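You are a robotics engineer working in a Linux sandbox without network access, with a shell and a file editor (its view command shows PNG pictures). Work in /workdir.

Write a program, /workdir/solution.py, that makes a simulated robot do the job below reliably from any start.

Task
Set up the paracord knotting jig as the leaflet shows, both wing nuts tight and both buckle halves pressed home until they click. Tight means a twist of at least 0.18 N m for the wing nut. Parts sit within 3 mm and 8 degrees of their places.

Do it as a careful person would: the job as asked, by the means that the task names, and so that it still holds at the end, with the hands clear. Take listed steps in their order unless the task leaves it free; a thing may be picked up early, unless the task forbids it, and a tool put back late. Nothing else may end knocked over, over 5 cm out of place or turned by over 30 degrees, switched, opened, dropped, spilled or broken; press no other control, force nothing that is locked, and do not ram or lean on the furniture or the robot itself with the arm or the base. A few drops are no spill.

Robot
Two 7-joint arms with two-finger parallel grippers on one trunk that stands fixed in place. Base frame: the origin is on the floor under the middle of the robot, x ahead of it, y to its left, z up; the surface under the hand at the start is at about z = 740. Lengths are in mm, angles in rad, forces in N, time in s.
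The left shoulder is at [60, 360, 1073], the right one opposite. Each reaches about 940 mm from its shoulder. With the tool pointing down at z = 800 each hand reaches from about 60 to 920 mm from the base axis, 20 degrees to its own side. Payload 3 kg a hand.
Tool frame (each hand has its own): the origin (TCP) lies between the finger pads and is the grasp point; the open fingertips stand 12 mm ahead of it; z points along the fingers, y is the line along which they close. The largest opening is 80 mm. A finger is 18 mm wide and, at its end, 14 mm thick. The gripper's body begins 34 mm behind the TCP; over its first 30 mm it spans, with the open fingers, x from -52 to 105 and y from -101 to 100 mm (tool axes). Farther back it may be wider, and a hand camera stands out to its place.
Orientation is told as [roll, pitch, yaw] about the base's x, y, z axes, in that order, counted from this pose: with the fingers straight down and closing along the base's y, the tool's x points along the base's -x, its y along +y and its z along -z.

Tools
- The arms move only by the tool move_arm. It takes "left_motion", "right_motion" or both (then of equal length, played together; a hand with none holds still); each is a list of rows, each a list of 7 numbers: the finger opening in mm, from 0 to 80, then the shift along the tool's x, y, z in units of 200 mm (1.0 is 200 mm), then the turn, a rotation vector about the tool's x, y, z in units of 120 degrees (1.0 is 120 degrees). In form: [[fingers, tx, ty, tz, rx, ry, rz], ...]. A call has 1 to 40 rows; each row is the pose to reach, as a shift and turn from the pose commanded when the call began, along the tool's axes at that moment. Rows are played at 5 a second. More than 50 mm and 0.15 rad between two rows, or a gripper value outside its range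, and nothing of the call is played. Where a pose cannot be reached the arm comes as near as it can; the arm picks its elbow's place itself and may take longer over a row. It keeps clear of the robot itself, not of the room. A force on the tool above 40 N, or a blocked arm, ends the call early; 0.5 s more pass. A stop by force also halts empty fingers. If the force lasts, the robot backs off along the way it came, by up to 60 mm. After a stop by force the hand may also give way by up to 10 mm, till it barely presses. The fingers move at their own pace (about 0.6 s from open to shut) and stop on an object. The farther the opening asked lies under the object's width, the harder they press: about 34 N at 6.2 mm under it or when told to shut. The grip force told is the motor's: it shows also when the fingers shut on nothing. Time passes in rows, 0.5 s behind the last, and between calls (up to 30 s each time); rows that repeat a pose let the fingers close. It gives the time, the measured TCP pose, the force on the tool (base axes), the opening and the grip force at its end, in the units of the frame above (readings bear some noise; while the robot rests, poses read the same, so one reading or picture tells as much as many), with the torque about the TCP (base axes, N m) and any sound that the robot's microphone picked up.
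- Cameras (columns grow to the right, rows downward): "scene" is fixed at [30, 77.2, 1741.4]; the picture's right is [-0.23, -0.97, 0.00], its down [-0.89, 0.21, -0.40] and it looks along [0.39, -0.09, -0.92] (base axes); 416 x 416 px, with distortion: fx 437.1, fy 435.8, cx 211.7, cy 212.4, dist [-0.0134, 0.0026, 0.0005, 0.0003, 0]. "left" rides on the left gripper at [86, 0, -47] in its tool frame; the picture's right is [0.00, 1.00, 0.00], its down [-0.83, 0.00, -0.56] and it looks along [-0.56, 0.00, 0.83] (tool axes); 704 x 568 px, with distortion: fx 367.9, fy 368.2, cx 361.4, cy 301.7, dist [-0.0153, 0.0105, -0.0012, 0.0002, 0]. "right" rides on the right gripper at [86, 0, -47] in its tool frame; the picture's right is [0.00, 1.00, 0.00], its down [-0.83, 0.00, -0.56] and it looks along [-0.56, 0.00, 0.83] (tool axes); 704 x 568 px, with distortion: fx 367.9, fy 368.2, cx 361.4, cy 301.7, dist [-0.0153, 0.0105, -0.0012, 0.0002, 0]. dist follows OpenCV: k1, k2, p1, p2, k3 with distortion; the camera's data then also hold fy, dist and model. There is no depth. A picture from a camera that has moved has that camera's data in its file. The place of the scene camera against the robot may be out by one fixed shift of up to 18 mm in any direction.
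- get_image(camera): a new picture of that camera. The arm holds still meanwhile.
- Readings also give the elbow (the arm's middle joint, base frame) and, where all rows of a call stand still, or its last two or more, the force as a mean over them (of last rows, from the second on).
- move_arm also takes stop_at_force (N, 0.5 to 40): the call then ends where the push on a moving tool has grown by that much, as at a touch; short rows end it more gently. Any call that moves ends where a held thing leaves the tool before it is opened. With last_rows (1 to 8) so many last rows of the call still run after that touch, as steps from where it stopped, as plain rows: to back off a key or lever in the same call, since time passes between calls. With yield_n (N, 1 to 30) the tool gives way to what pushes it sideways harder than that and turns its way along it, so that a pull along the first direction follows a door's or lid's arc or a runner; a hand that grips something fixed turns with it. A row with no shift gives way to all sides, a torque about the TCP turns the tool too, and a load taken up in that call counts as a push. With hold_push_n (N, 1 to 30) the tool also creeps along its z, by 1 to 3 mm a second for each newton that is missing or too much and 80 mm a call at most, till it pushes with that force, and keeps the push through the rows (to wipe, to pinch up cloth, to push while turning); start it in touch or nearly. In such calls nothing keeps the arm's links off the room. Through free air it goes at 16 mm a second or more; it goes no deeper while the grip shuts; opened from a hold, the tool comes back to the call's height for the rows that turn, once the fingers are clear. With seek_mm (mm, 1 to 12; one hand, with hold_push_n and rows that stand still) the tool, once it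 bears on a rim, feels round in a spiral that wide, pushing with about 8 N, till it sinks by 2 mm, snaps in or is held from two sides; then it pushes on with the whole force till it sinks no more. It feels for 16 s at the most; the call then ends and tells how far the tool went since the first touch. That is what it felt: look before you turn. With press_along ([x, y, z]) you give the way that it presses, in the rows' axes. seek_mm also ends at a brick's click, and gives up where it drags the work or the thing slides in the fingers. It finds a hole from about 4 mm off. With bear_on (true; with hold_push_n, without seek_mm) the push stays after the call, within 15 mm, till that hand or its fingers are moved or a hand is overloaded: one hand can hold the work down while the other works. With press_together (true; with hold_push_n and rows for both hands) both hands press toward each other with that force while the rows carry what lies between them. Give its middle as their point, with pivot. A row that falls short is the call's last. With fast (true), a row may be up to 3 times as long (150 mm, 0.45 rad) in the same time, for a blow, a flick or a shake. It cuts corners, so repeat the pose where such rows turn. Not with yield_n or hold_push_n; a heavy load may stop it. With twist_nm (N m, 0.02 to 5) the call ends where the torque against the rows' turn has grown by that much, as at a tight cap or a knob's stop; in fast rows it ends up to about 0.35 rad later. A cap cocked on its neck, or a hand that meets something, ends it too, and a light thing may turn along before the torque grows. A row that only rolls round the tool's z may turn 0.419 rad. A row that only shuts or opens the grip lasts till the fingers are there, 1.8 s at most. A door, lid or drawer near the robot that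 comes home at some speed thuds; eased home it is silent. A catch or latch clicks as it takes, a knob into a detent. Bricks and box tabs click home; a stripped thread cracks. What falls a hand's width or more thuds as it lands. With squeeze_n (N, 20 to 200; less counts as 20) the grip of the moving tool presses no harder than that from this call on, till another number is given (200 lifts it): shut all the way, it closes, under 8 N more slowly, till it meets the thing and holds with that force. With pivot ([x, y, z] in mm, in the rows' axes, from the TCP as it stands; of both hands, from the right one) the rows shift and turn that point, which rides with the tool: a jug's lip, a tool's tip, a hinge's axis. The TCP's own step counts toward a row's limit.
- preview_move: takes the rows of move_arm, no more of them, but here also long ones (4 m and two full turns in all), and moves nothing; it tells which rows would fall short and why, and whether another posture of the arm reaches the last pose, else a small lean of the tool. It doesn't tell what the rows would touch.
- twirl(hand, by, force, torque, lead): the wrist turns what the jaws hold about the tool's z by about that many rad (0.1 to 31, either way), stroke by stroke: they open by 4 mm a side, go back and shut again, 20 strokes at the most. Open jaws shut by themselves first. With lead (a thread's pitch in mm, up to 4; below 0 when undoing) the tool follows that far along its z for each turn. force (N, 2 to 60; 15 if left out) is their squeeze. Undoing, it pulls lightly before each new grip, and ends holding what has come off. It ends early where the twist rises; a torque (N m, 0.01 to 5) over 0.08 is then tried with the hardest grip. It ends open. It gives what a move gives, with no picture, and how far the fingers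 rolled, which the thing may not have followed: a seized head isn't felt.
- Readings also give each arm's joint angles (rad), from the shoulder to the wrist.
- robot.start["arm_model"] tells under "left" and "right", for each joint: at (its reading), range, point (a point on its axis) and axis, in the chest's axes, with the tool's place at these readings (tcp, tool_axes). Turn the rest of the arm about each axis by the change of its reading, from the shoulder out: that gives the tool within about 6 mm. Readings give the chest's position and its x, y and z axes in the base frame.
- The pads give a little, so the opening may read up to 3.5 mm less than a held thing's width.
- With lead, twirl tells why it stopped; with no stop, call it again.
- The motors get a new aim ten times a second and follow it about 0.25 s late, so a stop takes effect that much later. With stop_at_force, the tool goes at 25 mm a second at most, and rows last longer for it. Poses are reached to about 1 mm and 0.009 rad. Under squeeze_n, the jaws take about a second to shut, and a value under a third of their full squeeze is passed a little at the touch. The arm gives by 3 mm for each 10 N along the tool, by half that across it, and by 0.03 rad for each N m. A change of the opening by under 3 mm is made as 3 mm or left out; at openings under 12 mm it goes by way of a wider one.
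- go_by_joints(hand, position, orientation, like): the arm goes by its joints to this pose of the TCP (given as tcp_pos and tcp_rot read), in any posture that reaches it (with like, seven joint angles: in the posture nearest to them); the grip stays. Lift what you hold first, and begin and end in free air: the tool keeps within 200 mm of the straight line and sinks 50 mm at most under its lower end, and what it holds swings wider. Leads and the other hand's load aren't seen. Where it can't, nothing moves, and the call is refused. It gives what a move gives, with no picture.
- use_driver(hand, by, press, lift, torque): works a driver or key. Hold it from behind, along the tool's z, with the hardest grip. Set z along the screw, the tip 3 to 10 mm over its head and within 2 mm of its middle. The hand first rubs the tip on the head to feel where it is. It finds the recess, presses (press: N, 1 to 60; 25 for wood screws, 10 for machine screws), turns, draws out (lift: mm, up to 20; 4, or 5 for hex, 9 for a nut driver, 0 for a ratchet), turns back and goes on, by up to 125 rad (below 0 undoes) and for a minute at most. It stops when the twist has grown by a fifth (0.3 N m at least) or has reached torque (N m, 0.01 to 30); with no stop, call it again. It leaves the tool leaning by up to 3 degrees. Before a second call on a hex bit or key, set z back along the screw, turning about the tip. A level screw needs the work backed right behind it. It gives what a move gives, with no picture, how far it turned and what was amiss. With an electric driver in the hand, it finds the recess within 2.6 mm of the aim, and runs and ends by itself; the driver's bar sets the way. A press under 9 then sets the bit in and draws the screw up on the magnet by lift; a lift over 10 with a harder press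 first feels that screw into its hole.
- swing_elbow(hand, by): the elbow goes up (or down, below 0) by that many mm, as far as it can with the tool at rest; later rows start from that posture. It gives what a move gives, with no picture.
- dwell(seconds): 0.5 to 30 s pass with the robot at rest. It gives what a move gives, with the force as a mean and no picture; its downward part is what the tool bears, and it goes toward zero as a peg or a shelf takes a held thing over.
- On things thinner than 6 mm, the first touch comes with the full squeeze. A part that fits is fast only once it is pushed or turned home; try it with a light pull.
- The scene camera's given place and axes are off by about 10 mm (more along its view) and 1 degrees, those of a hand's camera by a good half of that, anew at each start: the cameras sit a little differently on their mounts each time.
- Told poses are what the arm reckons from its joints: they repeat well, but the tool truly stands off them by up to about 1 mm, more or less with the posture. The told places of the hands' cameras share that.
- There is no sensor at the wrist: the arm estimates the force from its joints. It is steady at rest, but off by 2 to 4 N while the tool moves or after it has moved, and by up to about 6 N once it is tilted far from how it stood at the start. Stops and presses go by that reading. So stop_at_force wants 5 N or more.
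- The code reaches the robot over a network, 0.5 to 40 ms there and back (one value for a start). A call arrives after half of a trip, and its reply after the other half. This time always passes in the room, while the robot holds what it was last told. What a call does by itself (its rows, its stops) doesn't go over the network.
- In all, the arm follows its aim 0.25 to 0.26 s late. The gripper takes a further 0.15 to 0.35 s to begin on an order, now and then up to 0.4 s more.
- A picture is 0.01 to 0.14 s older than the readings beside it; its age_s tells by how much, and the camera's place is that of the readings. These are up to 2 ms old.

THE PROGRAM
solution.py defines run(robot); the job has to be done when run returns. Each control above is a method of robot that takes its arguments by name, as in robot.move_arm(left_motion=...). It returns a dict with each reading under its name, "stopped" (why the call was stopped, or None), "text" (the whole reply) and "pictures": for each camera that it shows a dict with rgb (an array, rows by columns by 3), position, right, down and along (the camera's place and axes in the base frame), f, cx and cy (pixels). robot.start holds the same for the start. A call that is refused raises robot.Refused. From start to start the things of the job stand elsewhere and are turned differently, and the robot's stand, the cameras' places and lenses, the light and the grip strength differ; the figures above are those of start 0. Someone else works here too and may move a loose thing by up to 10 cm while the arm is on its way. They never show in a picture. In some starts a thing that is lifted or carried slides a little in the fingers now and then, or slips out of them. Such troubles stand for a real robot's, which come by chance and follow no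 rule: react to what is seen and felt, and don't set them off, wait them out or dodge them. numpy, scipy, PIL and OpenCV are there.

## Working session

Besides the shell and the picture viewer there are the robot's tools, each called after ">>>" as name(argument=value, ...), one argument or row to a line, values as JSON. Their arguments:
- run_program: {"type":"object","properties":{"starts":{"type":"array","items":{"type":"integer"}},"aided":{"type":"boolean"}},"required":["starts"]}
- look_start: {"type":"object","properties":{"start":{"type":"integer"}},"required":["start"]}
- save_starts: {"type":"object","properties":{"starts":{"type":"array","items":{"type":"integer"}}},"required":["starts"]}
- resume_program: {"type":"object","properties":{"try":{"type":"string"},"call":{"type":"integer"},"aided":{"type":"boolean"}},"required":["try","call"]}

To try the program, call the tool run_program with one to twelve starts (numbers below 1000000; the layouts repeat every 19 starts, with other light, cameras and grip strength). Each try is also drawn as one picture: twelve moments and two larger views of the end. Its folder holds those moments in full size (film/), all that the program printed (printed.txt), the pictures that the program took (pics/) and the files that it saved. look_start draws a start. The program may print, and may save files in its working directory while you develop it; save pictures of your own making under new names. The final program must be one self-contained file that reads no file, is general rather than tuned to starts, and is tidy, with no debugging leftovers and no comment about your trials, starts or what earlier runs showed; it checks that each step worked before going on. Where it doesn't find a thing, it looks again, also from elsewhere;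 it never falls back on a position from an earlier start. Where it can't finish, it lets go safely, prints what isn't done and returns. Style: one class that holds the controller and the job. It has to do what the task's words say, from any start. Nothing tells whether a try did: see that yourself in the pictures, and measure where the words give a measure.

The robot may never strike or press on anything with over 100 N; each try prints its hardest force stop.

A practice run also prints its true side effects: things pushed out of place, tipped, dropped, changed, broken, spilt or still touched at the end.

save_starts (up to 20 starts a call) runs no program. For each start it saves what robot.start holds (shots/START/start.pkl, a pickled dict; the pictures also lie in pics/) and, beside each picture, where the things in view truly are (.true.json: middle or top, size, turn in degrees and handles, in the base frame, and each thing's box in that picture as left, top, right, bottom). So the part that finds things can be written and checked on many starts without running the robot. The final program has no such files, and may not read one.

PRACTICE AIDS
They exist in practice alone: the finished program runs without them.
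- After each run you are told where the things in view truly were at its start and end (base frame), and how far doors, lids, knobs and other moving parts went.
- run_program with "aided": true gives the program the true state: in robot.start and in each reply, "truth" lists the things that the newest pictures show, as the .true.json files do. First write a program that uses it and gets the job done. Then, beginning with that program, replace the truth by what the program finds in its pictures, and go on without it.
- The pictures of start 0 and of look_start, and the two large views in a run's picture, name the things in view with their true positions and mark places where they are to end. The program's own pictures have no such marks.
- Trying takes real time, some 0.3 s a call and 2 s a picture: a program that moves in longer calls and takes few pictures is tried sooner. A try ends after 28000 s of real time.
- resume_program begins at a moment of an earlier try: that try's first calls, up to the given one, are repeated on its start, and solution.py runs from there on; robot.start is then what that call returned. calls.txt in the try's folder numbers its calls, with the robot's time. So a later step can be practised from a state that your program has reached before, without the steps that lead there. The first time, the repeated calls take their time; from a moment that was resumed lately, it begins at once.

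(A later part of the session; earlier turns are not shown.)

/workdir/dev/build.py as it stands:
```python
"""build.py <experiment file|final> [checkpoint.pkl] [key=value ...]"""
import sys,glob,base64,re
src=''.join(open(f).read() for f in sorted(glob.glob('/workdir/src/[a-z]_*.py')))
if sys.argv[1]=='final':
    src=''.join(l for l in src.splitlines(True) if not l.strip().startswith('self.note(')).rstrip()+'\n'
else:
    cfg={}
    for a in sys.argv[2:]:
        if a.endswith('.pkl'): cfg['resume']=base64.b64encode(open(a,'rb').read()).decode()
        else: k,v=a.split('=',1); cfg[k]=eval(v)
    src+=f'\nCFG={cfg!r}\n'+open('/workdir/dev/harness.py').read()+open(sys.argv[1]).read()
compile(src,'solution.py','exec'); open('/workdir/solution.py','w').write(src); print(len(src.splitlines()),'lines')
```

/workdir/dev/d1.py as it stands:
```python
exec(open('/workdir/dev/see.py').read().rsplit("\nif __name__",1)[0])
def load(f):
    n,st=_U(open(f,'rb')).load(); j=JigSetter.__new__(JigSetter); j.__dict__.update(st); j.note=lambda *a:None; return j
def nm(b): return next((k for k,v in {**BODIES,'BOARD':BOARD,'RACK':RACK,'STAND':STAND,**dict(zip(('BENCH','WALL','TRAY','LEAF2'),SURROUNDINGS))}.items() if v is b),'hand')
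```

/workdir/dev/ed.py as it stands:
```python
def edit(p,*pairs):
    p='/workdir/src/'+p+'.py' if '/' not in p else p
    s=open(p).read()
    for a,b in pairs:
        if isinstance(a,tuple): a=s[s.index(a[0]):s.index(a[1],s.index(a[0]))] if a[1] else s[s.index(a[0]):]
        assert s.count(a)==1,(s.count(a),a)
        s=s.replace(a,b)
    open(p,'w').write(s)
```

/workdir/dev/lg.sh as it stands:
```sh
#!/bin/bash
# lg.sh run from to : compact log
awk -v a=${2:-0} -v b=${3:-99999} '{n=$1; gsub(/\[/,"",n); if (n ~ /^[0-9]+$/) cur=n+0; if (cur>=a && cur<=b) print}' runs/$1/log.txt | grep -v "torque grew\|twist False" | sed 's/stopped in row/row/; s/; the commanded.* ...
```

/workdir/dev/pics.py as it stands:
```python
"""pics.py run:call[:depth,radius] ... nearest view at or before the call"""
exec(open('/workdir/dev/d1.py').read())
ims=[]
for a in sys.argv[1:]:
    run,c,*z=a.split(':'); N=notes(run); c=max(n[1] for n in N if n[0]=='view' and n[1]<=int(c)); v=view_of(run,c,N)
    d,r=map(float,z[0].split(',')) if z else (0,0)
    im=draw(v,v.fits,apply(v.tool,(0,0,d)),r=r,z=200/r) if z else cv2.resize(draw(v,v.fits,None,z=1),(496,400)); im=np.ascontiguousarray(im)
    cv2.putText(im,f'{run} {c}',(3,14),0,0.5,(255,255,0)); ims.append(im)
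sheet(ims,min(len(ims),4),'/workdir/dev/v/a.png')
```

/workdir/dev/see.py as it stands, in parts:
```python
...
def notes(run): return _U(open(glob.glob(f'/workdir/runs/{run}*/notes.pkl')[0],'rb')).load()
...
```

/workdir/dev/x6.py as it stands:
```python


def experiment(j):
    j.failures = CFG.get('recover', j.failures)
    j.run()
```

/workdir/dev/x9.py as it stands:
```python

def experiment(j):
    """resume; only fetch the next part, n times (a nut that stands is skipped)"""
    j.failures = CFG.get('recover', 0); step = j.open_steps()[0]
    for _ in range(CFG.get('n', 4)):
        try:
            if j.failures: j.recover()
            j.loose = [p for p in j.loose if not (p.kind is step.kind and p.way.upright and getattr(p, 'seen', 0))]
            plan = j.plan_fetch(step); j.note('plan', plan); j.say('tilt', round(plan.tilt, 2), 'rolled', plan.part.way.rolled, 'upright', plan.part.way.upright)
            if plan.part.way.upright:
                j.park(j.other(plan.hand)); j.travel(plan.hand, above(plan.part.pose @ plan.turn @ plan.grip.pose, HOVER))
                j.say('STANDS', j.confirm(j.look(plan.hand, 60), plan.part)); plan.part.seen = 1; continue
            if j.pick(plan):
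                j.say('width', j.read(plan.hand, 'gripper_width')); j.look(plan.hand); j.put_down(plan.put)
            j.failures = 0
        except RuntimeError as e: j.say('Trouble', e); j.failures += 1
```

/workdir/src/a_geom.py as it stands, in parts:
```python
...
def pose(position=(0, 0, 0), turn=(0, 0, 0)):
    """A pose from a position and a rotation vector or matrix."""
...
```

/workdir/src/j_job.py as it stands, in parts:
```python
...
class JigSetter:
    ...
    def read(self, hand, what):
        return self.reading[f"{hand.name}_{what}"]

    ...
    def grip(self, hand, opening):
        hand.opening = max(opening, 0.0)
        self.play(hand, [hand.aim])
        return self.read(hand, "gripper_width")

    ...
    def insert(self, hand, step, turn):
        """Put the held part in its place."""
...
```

View /workdir/dev/v/a.png

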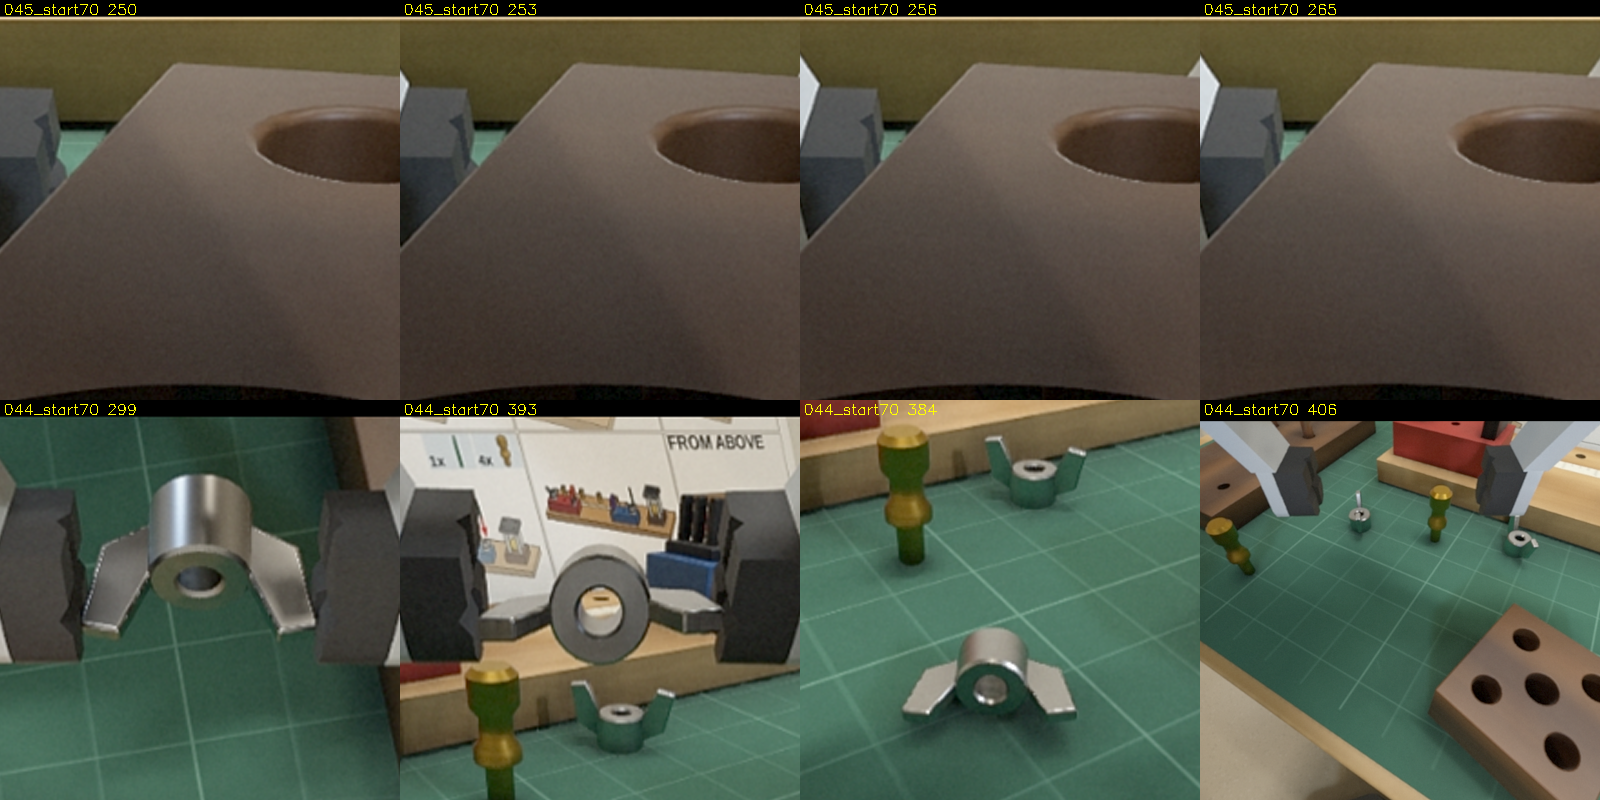

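```bash
cd /workdir && python - <<'E'
import sys; sys.path.insert(0,'dev')
from ed import edit
edit('i_steps',("  # one finger may ride over the wing that rests on the ground, and meet the hub","  # the fingers have to reach the wing that rests on the ground"),(" narrowest=24,",""))
edit('j_job',('''        width = np.clip(self.grip(hand, grip.narrowest - 9)''','''        for spare in (6, 2.7, -0.6) * part.way.rolled:  # a quick grip would flip it over
            self.grip(hand, grip.width + spare)
        width = np.clip(self.grip(hand, grip.narrowest - 9)'''))
edit('d_parts',("rolled=abs(pose(turn=turn)[2, 1]) > 0.25,","rolled=bool(abs(pose(turn=turn)[2, 1]) > 0.25),"))
E
sed -i 's/^def run(robot):\n    job = Dev/XX/' dev/harness.py; python dev/build.py dev/x9.py runs/041_start70/ck219.pkl n=8 verbose=1
```

```text
2019 lines
```

>>> resume_program(
  try="041_start70",
  call=219,
)

```text
start 70: the program ran to its end; ended at 616 s after 101 calls; force stops 0; side effects: none; picture: runs/046_start70/film.png
truly, at the start (base frame, mm): jig board middle [510.0, -25.0, 772.0], turned -90.0 degrees; red end block middle [333.0, 110.0, 763.0], turned -111.0 degrees; nylon collar middle [636.0, 296.0, 744.0], turned 112.0 degrees; blue end block middle [310.0, -176.0, 764.0], turned -104.0 degrees; nylon collar middle [399.0, 39.0, 744.0], turned 154.0 degrees; rod block middle [313.0, 4.0, 758.0], turned -104.0 degrees; knotting rod middle [510.0, 299.0, 792.0], turned -90.0 degrees; cord peg middle [315.0, 184.0, 760.0], turned -1.0 degrees; knotting rod middle [510.0, 251.0, 792.0], turned -90.0 degrees; cord peg middle [269.0, 257.0, 760.0], turned 83.0 degrees; knotting rod middle [460.0, 299.0, 792.0], turned -90.0 degrees; cord peg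 middle [407.0, 89.0, 760.0], turned -38.0 degrees; knotting rod middle [460.0, 251.0, 792.0], turned -90.0 degrees; cord peg middle [672.0, 222.0, 760.0], turned -77.0 degrees; core ball middle [269.0, -326.0, 754.0], turned 108.0 degrees; rod spacer middle [386.0, -191.0, 745.0], turned -3.0 degrees
truly, at the end (base frame, mm): jig board middle [506.0, -31.0, 772.0], turned -91.0 degrees; red end block middle [487.0, 117.0, 783.0], turned -91.0 degrees; nylon collar middle [487.0, 144.0, 790.0], turned 99.0 degrees; blue end block middle [484.0, -76.0, 784.0], turned 91.0 degrees; nylon collar middle [484.0, -104.0, 790.0], turned 78.0 degrees; rod block middle [313.0, 4.0, 758.0], turned -104.0 degrees; knotting rod middle [510.0, 299.0, 792.0], turned -90.0 degrees; cord peg middle [315.0, 184.0, 760.0], turned -1.0 degrees; knotting rod middle [510.0, 251.0, 792.0], turned -90.0 degrees; knotting rod middle [460.0, 299.0, 792.0], turned -90.0 degrees; cord peg middle [407.0, 89.0, 760.0], turned -38.0 degrees; knotting rod middle [460.0, 251.0, 792.0], turned -90.0 degrees; cord peg middle [672.0, 222.0, 760.0], turned -77.0 degrees; core ball middle [269.0, -326.0, 754.0], turned 108.0 degrees; rod spacer middle [386.0, -191.0, 745.0], turned -3.0 degrees; lacing fid middle [500.0, -288.0, 784.0], turned -95.0 degrees
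 219    0.0 plan wing nut [382. -62. 748.] right cost 3.45 lean 0.00 yaw 0.05
 219    0.0 tilt 0.0 rolled False upright False
 228  468.9 width 13.9
 236  480.2 plan wing nut [407.  19. 748.] right cost 6.79 lean 0.18 yaw -0.00
 236  480.2 tilt 0.51 rolled False upright False
 240  487.0 confirm 0.56 [ 1.85 -4.05] False
 240  487.0 plan wing nut [408.  15. 748.] right cost 10.20 lean 0.18 yaw -0.10
 240  487.0 tilt 0.51 rolled True upright False
   [249 move_arm] stopped in row 1 (right hand): the held thing left the tool
 252  500.9 width 34.1
 260  512.8 plan wing nut [337.  99. 740.] left cost 4.84 lean 0.00 yaw 0.52
 260  512.8 tilt 0.0 rolled False upright True
 267  525.5 confirm 0.49 [-1.06  0.23] True
 267  525.5 STANDS True
 267  525.5 plan wing nut [409. 180. 748.] right cost 6.79 lean -0.35 yaw 2.97
 267  525.5 tilt 0.0 rolled False upright False
 279  557.2 width 34.8
 287  570.7 plan wing nut [387. -41. 748.] left cost 7.48 lean 0.18 yaw 0.00
 287  570.7 tilt 0.51 rolled False upright False
 294  581.4 confirm 0.49 [ 0.2  -2.17] False
 294  581.4 plan wing nut [387. -43. 748.] left cost 10.50 lean 0.18 yaw -0.00
 294  581.4 tilt 0.51 rolled True upright False
 298  584.9 confirm 0.48 [-0.33  0.19] True
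 306  596.2 width 34.1
 316  611.1 plan wing nut [357. 139. 740.] left cost 4.38 lean 0.00 yaw -1.05
 316  611.1 tilt 0.0 rolled False upright True
 320  615.9 confirm 0.49 [-2.2  -3.08] True
 320  615.9 STANDS True
```

```bash
cd /workdir; dev/lg.sh 040_start56 880 1200 | grep -v "stock\|shows" | cut -c1-170 | head -90
```

```text
 888 1929.9 place purple buckle 0.07 [-2.84 -1.51 0. ]
 888 1929.9 == 7 purple buckle
 888 1929.9 plan purple buckle [557. -252. 745.] right cost 2.60 lean 0.00 yaw 3.19
 901 1981.0 plan purple buckle [338. -50. 745.] left cost 2.80 lean 0.00 yaw -0.00
 914 2006.2 load 0.7 [-1.27 -0.16 0.53] [-0. -0.7 0.1] 1.4
 925 2031.1 load 0.55 [0.68 -0.16 -0.95] [-0.1 0.3 0.1] -1.1
 925 2031.1 base 0.69 [0.45 -0.84 -0.32] [0. 0. -0.6]
 927 2036.1 mouth False 12.58
 928 2037.8 lower 2.58 [-0.14 -0.22 -2.58]
 [929 move_arm] heard: snap
 929 2039.5 press 18 True 1.28 [-3.3, -5.3, 17.3]
 930 2041.2 unload 1.28 [0.9, -1.4, 3.5]
 934 2044.7 == 8 rod block
 934 2044.7 plan rod block [394. 65. 740.] left cost 2.33 lean 0.00 yaw 0.10
 946 2070.5 DROP rod block [491. -114. 930.]
Trouble: dropped on purpose
 978 2115.5 place rod block 0.28 [-0.1 0.47 12. ]
 978 2115.5 == 8 rod block
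 978 2115.5 plan rod block [509. -191. 754.] right cost 2.37 lean -0.52 yaw 1.55
 981 2149.4 confirm 0.42 [0.17 0.46] True
 992 2167.3 plan rod block [354. -50. 740.] left cost 2.36 lean 0.00 yaw -0.00
 997 2177.4 confirm 0.33 [1.19 -0.09] True
1005 2190.5 load 0.49 [-0.83 0.02 0.43] [0. 0.3 -0.1] 0.9
1007 2195.1 mouth False 8.41
1008 2196.6 lower -0.09 [-0.08 0.21 0.09]
1012 2200.3 == 9 ball
1012 2200.3 plan ball [360. -204. 740.] right cost 2.49 lean 0.00 yaw 1.57
1026 2225.7 load 0.75 [0.98 -0.06 -0.97] [-0. -0. -0.] -1.3
1026 2225.7 base 0.46 [-0.37 -0.2 -0.77] [0. 0. 0.1]
1027 2228.7 DROP ball [500. -130. 802.]
Trouble: dropped on purpose
1059 2275.5 place ball 0.63 [0.37 0.57 0. ]
1059 2275.5 == 9 ball
1059 2275.5 plan ball [500. -130. 781.] right cost 2.02 lean 0.00 yaw 1.02
1070 2319.2 load 0.75 [1.63 -0.02 -2.11] [-0. -0. 0.] -1.9
1070 2319.2 base 0.46 [-0.4 -0.22 -0.68] [0. 0. 0.1]
1072 2323.4 mouth True 1.73
1072 2323.4 lower 1.73 [-0.17 0.16 -1.73]
1076 2326.4 == 10 rod
1076 2326.4 plan rod [510. 301. 745.] left cost 1.20 lean 0.00 yaw -0.79
1090 2350.8 load 0.76 [-0.29 0.06 0.79] [0.1 0. 0. ] 0.6
1091 2353.1 DROP rod [487. -145. 865.]
Trouble: dropped on purpose
1123 2400.4 place rod 0.61 [3.35 -2.46 12. ]
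1123 2400.4 place rod 0.12 [0.88 1.24 16. ]
1123 2400.4 place rod 0.05 [-4.25 0.14 8. ]
1123 2400.4 place rod 0.06 [-3.9 1.79 0. ]
1123 2400.4 == 10 rod
1123 2400.4 plan rod [488. -147. 774.] right cost 0.69 lean 0.00 yaw -0.03
1126 2433.2 confirm 0.52 [3.63 3.13] True
1135 2443.8 load 0.51 [5.5 0.11 -7.19] [0.4 0.3 0. ] -6.0
1139 2450.4 mouth True 17.29
1139 2450.4 lower 17.29 [0.04 -0.07 -17.29]
1140 2452.8 feel 16.89 [-0.75 0.25 -16.89]
 [1141 move_arm] the right went: [0.2, -1.4, -1.0] / heard: thud
1141 2469.5 feel 16.19 [-1.28 -1.14 -16.19]
 [1142 move_arm] the right went: [1.3, 1.9, -1.2]
1142 2486.2 feel 14.89 [-2.42 0.89 -14.87]
1146 2489.1 load 0.53 [2.33 -0.14 -0.11] [0.2 0.5 -0. ] -2.2
1146 2489.1 base 0.53 [0.76 0.03 -0.23] [0. 0. 0.1]
1150 2495.8 mouth False 15.51
1151 2496.8 lower 14.01 [-1.05 0.32 -13.99]
1152 2499.1 feel 13.91 [-1.14 0.52 -13.89]
 [1153 move_arm] the right went: [0.1, -1.4, -0.9]
1153 2515.8 feel 13.31 [-1.37 -0.58 -13.3 ]
 [1154 move_arm] the right went: [1.7, 1.8, -1.1]
1154 2532.7 feel 12.21 [-2.7 1.05 -12.16]
1158 2535.5 load 0.5 [3.06 -0.1 -6.55] [0.1 2. -0. ] -3.4
1162 2542.2 mouth True 17.88
1162 2542.2 lower 17.88 [-0.77 0.2 -17.86]
1163 2544.6 feel 17.58 [-1.47 -0.08 -17.53]
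 [1164 move_arm] the right went: [-1.5, -0.6, -0.8]
1164 2561.5 feel 16.68 [-0.04 -0.74 -16.71]
 [1165 move_arm] the right went: [1.8, 2.0, -0.9]
1165 2578.2 feel 15.88 [-1.94 1.31 -15.79]
Trouble: the rod does not go into its place
```

```bash
cd /workdir && python dev/pics.py 040_start56:1090:60,130 040_start56:1126:70,130 040_start56:1135:60,130 040_start56:1146:60,130 040_start56:1158:60,130 040_start56:1012:60,130; dev/lg.sh 040_start56 1166 1400 | grep -v "stock\|shows\|feel\|went" | cut -c1-150 | head -50
```

```text
1203 2633.0 place rod 0.05 [-2.96 0.92 16. ]
1203 2633.0 place rod 0.08 [1.77 -1.36 8. ]
1203 2633.0 place rod 0.08 [1.76 2.34 18. ]
1203 2633.0 place rod 0.08 [1.03 -2.89 2. ]
1203 2633.0 == 10 rod
1203 2633.0 plan rod [370. -12. 740.] right cost 0.78 lean 0.00 yaw 0.26
1214 2676.4 load 0.67 [-0.37 -0.02 0.82] [-0. -0.2 0. ] 0.8
1214 2676.4 base 0.57 [0.64 0.02 -0.35] [0. 0. -0.]
1216 2680.4 mouth True 20.21
1216 2680.4 lower 20.21 [0.14 -0.17 -20.21]
1223 2718.9 load 0.67 [-0.76 0.04 0.65] [0.3 -0.3 0. ] 1.0
1223 2718.9 base 0.55 [0.65 0.06 -0.37] [0. 0. -0.]
Trouble: the right hand did not get there: row 7 (right hand): FORCE
1259 2770.0 place rod 0.06 [-0.2 0.72 4. ]
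1259 2770.0 place rod 0.04 [3.47 -1.47 18. ]
1259 2770.0 place rod 0.05 [-1.38 -2.43 8. ]
1259 2770.0 place rod 0.04 [-1.25 -2.55 8. ]
1259 2770.0 == 10 rod
1259 2770.0 plan rod [376. -10. 740.] right cost 0.96 lean 0.00 yaw 0.52
1270 2813.8 load 0.66 [0.01 -0.06 0.3 ] [-0. -0.2 -0. ] 0.2
1270 2813.8 base 0.58 [0.6 0.07 -0.44] [0. 0. -0.]
1272 2817.8 mouth True 20.15
1272 2817.8 lower 20.15 [-0.07 0.04 -20.15]
1279 2856.5 load 0.62 [0.64 -0.04 -0.97] [-0.3 0.4 -0. ] -1.1
1279 2856.5 base 0.58 [0.57 0.08 -0.49] [0. 0. -0.]
1283 2863.1 mouth True 18.3
1283 2863.1 lower 18.3 [-0.32 -0.82 -18.3 ]
1290 2901.8 load 0.56 [0.48 -0.03 -0.3 ] [0. 0.1 -0. ] -0.6
1294 2908.5 mouth True 16.61
1294 2908.5 lower 16.61 [-0.39 -0.58 -16.61]
Trouble: the rod does not go into its place
1333 3000.8 place rod 0.04 [-3.59 0.1 4. ]
1333 3000.8 place rod 0.05 [2.54 -1.31 20. ]
1333 3000.8 place rod 0.06 [-2.41 3.48 12. ]
1333 3000.8 place rod 0.03 [2.73 -2.13 16. ]
1333 3000.8 SKIP rod
1333 3000.8 == 11 rod
1333 3000.8 plan rod [510. 349. 745.] left cost 0.98 lean 0.00 yaw -0.00
 [1344 move_arm] heard: thud
1344 3048.4 DROP rod [506. 287. 943.]
Trouble: dropped on purpose
 [1346 move_arm] heard: thud
1376 3091.8 place rod 0.03 [3.71 1.49 20. ]
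1376 3091.8 place rod 0.05 [-3.63 -1.04 4. ]
1376 3091.8 place rod 0.05 [3.27 -2.11 4. ]
1376 3091.8 == 11 rod
1376 3091.8 plan rod [373. -10. 740.] right cost 0.93 lean 0.00 yaw 0.52
1389 3137.5 load 0.73 [0.14 -0.07 0.33] [-0.2 -0.1 -0. ] 0.1
1392 3142.5 mouth True 20.2
1392 3142.5 lower 20.2 [0.01 -0.47 -20.2 ]
```

View /workdir/dev/v/a.png

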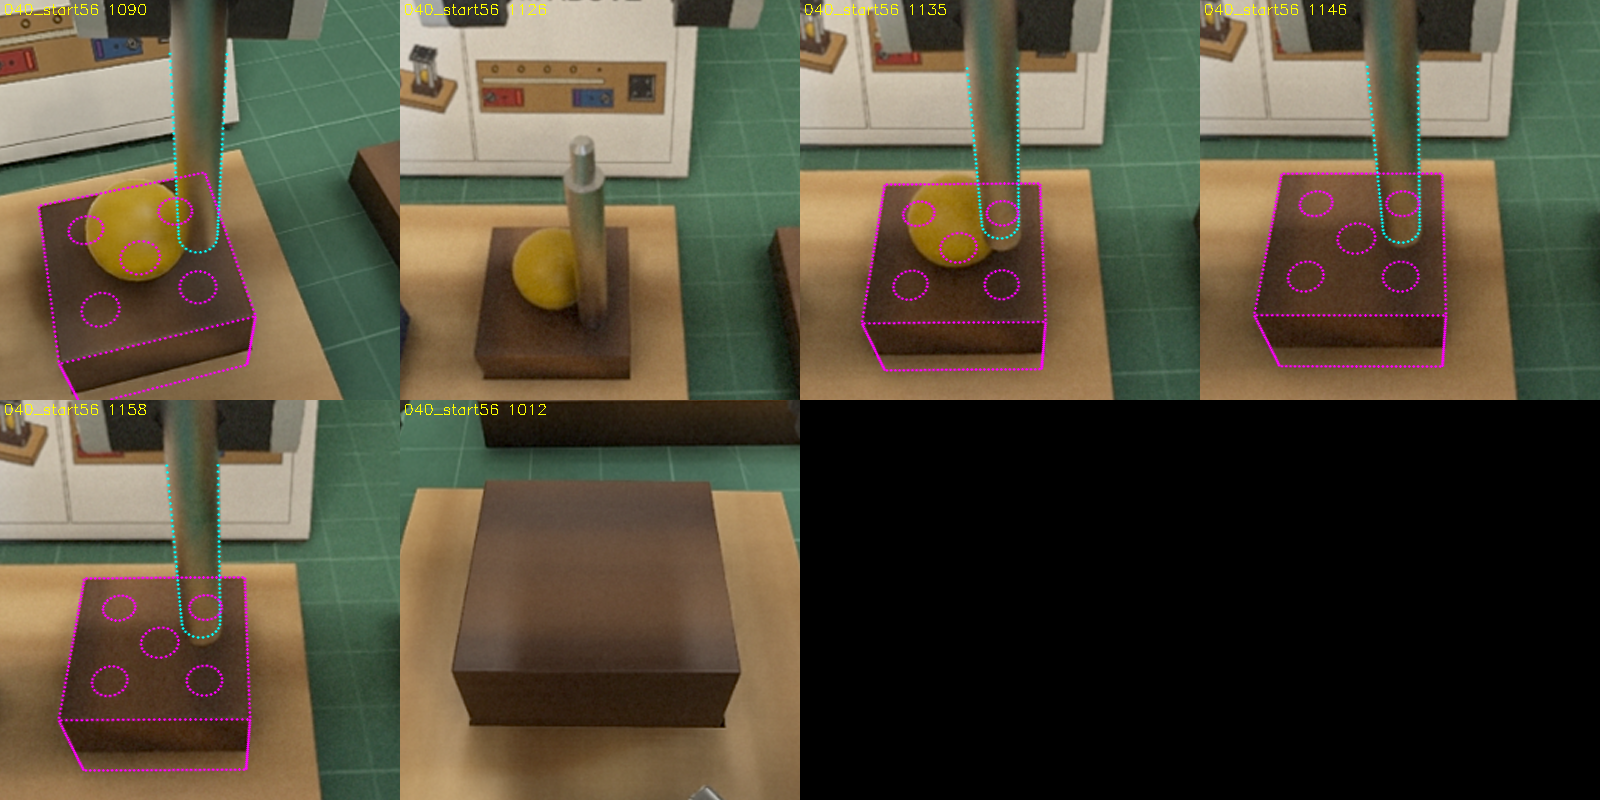

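```bash
cd /workdir && f() { dev/lg.sh $1 $2 $3 | grep -v "stock\|shows\|feel\|went\|place \|== \|mouth\|lower\|thud" | cut -c1-140; echo ---; }; grep -n "SKIP\|DROP" runs/040_start68/log.txt | cut -d: -f2 | cut -c1-70 | tr -s ' ' | tr '\n' ';'; echo; f 040_start68 200 367;  f 040_start68 760 1200
```

```text
 55 104.6 DROP red block [491. 149. 882.]; 125 244.8 DROP blue block [538. -93. 823.]; 190 374.2 DROP collar [538. 151. 844.]; 367 738.1 SKIP collar; 378 788.4 DROP wing nut [433. -86. 848.]; 623 1361.7 DROP wing nut [ 439. -105. 827.]; 792 1750.8 DROP orange buckle [ 345. -301. 846.]; 988 2223.3 SKIP orange buckle;1011 2294.4 DROP purple buckle [481. -10. 904.];1159 2605.5 SKIP purple buckle;1168 2637.8 DROP rod block [ 511. -129. 890.];1293 2899.9 SKIP rod block;1417 3153.5 SKIP ball;1541 3412.0 SKIP rod;1665 3662.2 SKIP rod;1789 3904.5 SKIP rod;1913 4141.3 SKIP rod;2037 4361.6 SKIP spacer;2048 4394.2 DROP peg [668. 204. 897.];2111 4518.8 DROP peg [474. 120. 896.];2177 4650.2 DROP peg [428. 0. 940.];2274 4864.6 DROP peg [445. 72. 817.];2366 5032.9 DROP fid [594. -86. 841.];2491 5277.5 SKIP fid;
 222 418.5 plan collar [668. -297. 741.] right cost 3.48 lean 0.00 yaw 0.52
 234 466.4 load 0.69 [0.1 -0.05 0.73] [-0. 0.1 -0. ] 0.3
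Trouble: the collar was not found
Trouble: the collar was not found
Trouble: the collar was not found
Trouble: the collar was not found
 367 738.1 SKIP collar
 367 738.1 plan wing nut [460. -136. 748.] left cost 4.36 lean 0.50 yaw 0.46
---
 778 1728.6 twist True 1.0
 779 1729.7 strokes 11
 782 1731.8 plan orange buckle [301. -418. 746.] right cost 2.65 lean -0.35 yaw 0.75
 792 1750.8 DROP orange buckle [345. -301. 846.]
Trouble: dropped on purpose
Trouble: the orange buckle was not found
 855 1866.6 plan orange buckle [334. -342. 741.] right cost 4.11 lean -0.18 yaw 0.50
 858 1900.7 confirm 0.33 [-4.24 -2.31] True
 866 1913.3 load 0.38 [-4.73 -0.1 25.39] [-0.1 -0. -0.1] 0.1
 870 1920.2 press 18 False -9.89 [-3.7, -4.0, 19.5]
 871 1921.9 press 30 False -9.99 [-5.9, -4.6, 30.7]
 872 1923.7 unload -9.69 [0.7, 0.7, 1.9]
Trouble: the orange buckle does not click
 907 1975.9 plan orange buckle [427. 66. 741.] right cost 6.14 lean -0.18 yaw 1.97
 910 2010.7 confirm 0.32 [4.04 -4.84] True
 918 2024.3 load 0.31 [-1.4 0.13 4.77] [-0.1 0.3 -0.1] 0.8
 928 2068.7 load 0.36 [-0.9 -0.01 0.48] [-0.1 0.4 -0. ] 1.0
 928 2068.7 board 0.83 [3.7 -0.48 0. ] [0. 0. 0.1]
 940 2115.1 load 0.35 [-1.16 -0.24 0.56] [0.2 0.4 -0.1] 1.3
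 940 2115.1 board 0.84 [4.39 0.1 0. ] [0. 0. 0.1]
 949 2160.4 press 18 False 9.15 [-7.5, -11.0, 18.0]
 950 2162.2 press 30 False 9.05 [-11.8, -15.0, 29.6]
 951 2163.9 unload 9.45 [-1.2, -5.2, 1.7]
Trouble: the orange buckle does not click
 974 2201.2 board 0.67 [0.66 -2.95 0. ] [0. 0. -0.2]
 988 2223.3 SKIP orange buckle
 988 2223.3 plan purple buckle [581. -450. 746.] right cost 2.66 lean 0.00 yaw 2.51
 993 2263.4 touch 2.78
1000 2272.8 load 0.61 [-0.92 0.06 0.12] [-0. -0.4 -0. ] 0.8
1011 2294.4 DROP purple buckle [481. -10. 904.]
Trouble: dropped on purpose
1043 2339.5 board 0.81 [-6.24 0.88 0. ] [0. 0. -0.1]
1043 2339.5 plan purple buckle [443. 20. 746.] right cost 3.08 lean -0.18 yaw 2.33
1050 2382.3 width 34.0 31.5 [423.8 40.7 755.8]
Trouble: the right hand missed the purple buckle
1081 2426.7 plan purple buckle [442. 19. 746.] left cost 3.11 lean 0.00 yaw -0.78
1090 2477.1 width 34.0 31.5 [420.7 39.3 754.5]
Trouble: the left hand missed the purple buckle
1121 2518.8 plan purple buckle [441. 17. 746.] right cost 3.06 lean 0.18 yaw -0.73
1128 2559.4 width 34.0 31.5 [420.9 36.1 755.6]
Trouble: the right hand missed the purple buckle
1159 2605.5 SKIP purple buckle
1159 2605.5 plan rod block [430. -47. 741.] right cost 2.53 lean 0.00 yaw -0.20
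1168 2637.8 DROP rod block [511. -129. 890.]
Trouble: dropped on purpose
Trouble: the rod block was not found
---
```

```bash
cd /workdir && python dev/pics.py 040_start68:858:70,90 040_start68:866:20,130 040_start68:910:70,90 040_start68:918:20,130 040_start68:928:20,130 040_start68:1047:70,90 040_start68:1087:70,90 040_start68:1125:70,90; python - <<'E'
exec(open('/workdir/dev/d1.py').read())
N=notes('040_start68')
for c in (222,270,300,855,907,1043):
    n=max((n for n in N if n[0]=='view' and n[1]<=c and n[7]),key=lambda n:n[1]); 
E
```

```text
(no output)
```

View /workdir/dev/v/a.png

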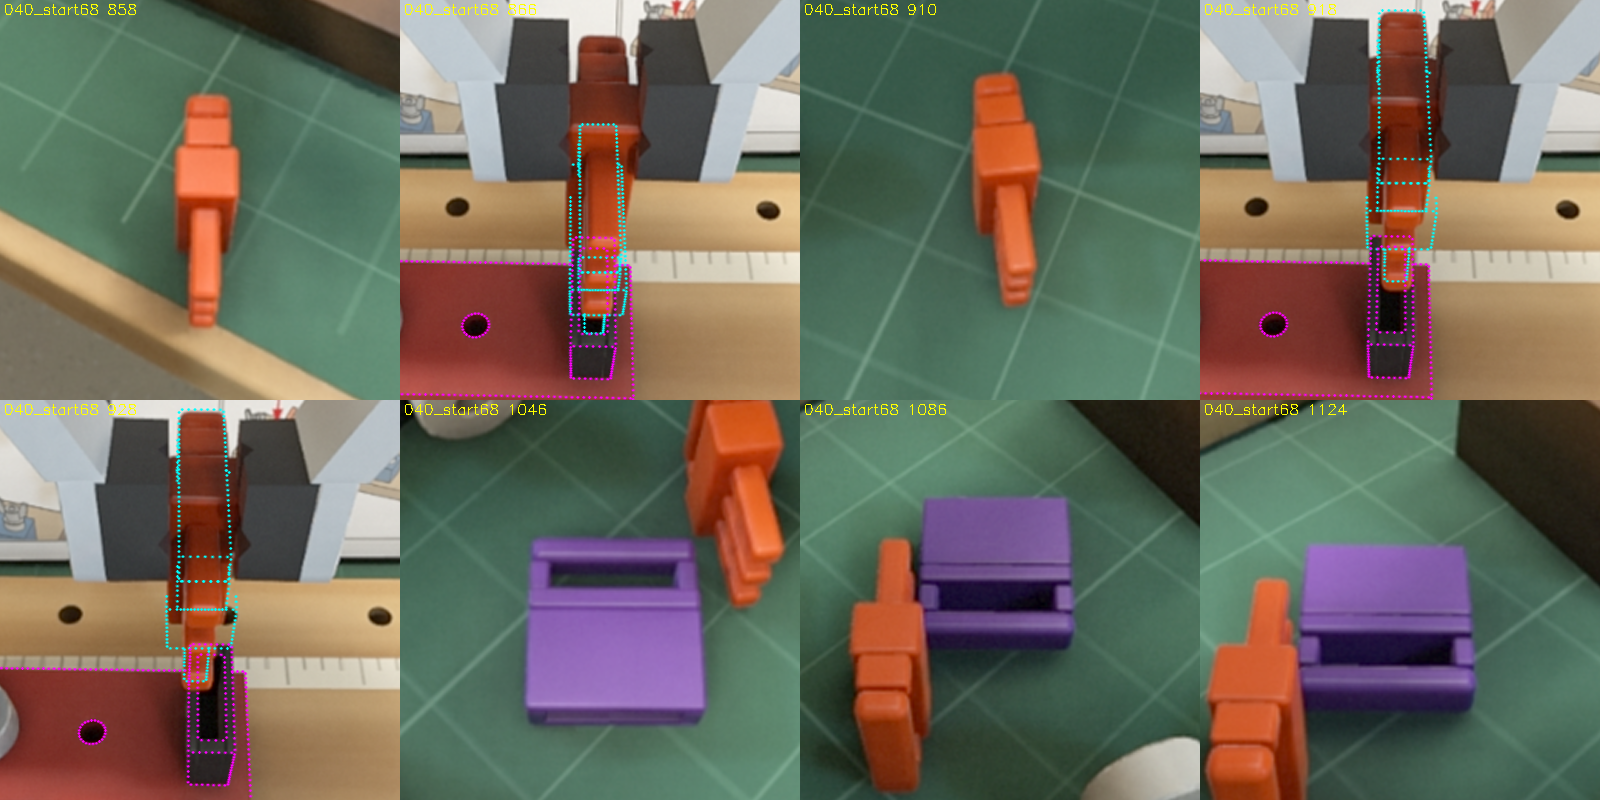

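```bash
cd /workdir
python dev/build.py dev/x6.py; export OMP_NUM_THREADS=1 OPENBLAS_NUM_THREADS=1; (python dev/p1.py 0 1 2 3 4 5 6 7 8 9 10 11 12 13 14 15 16 17 18 > /tmp/p1.txt 2>&1 &)
```

```text
2008 lines
```

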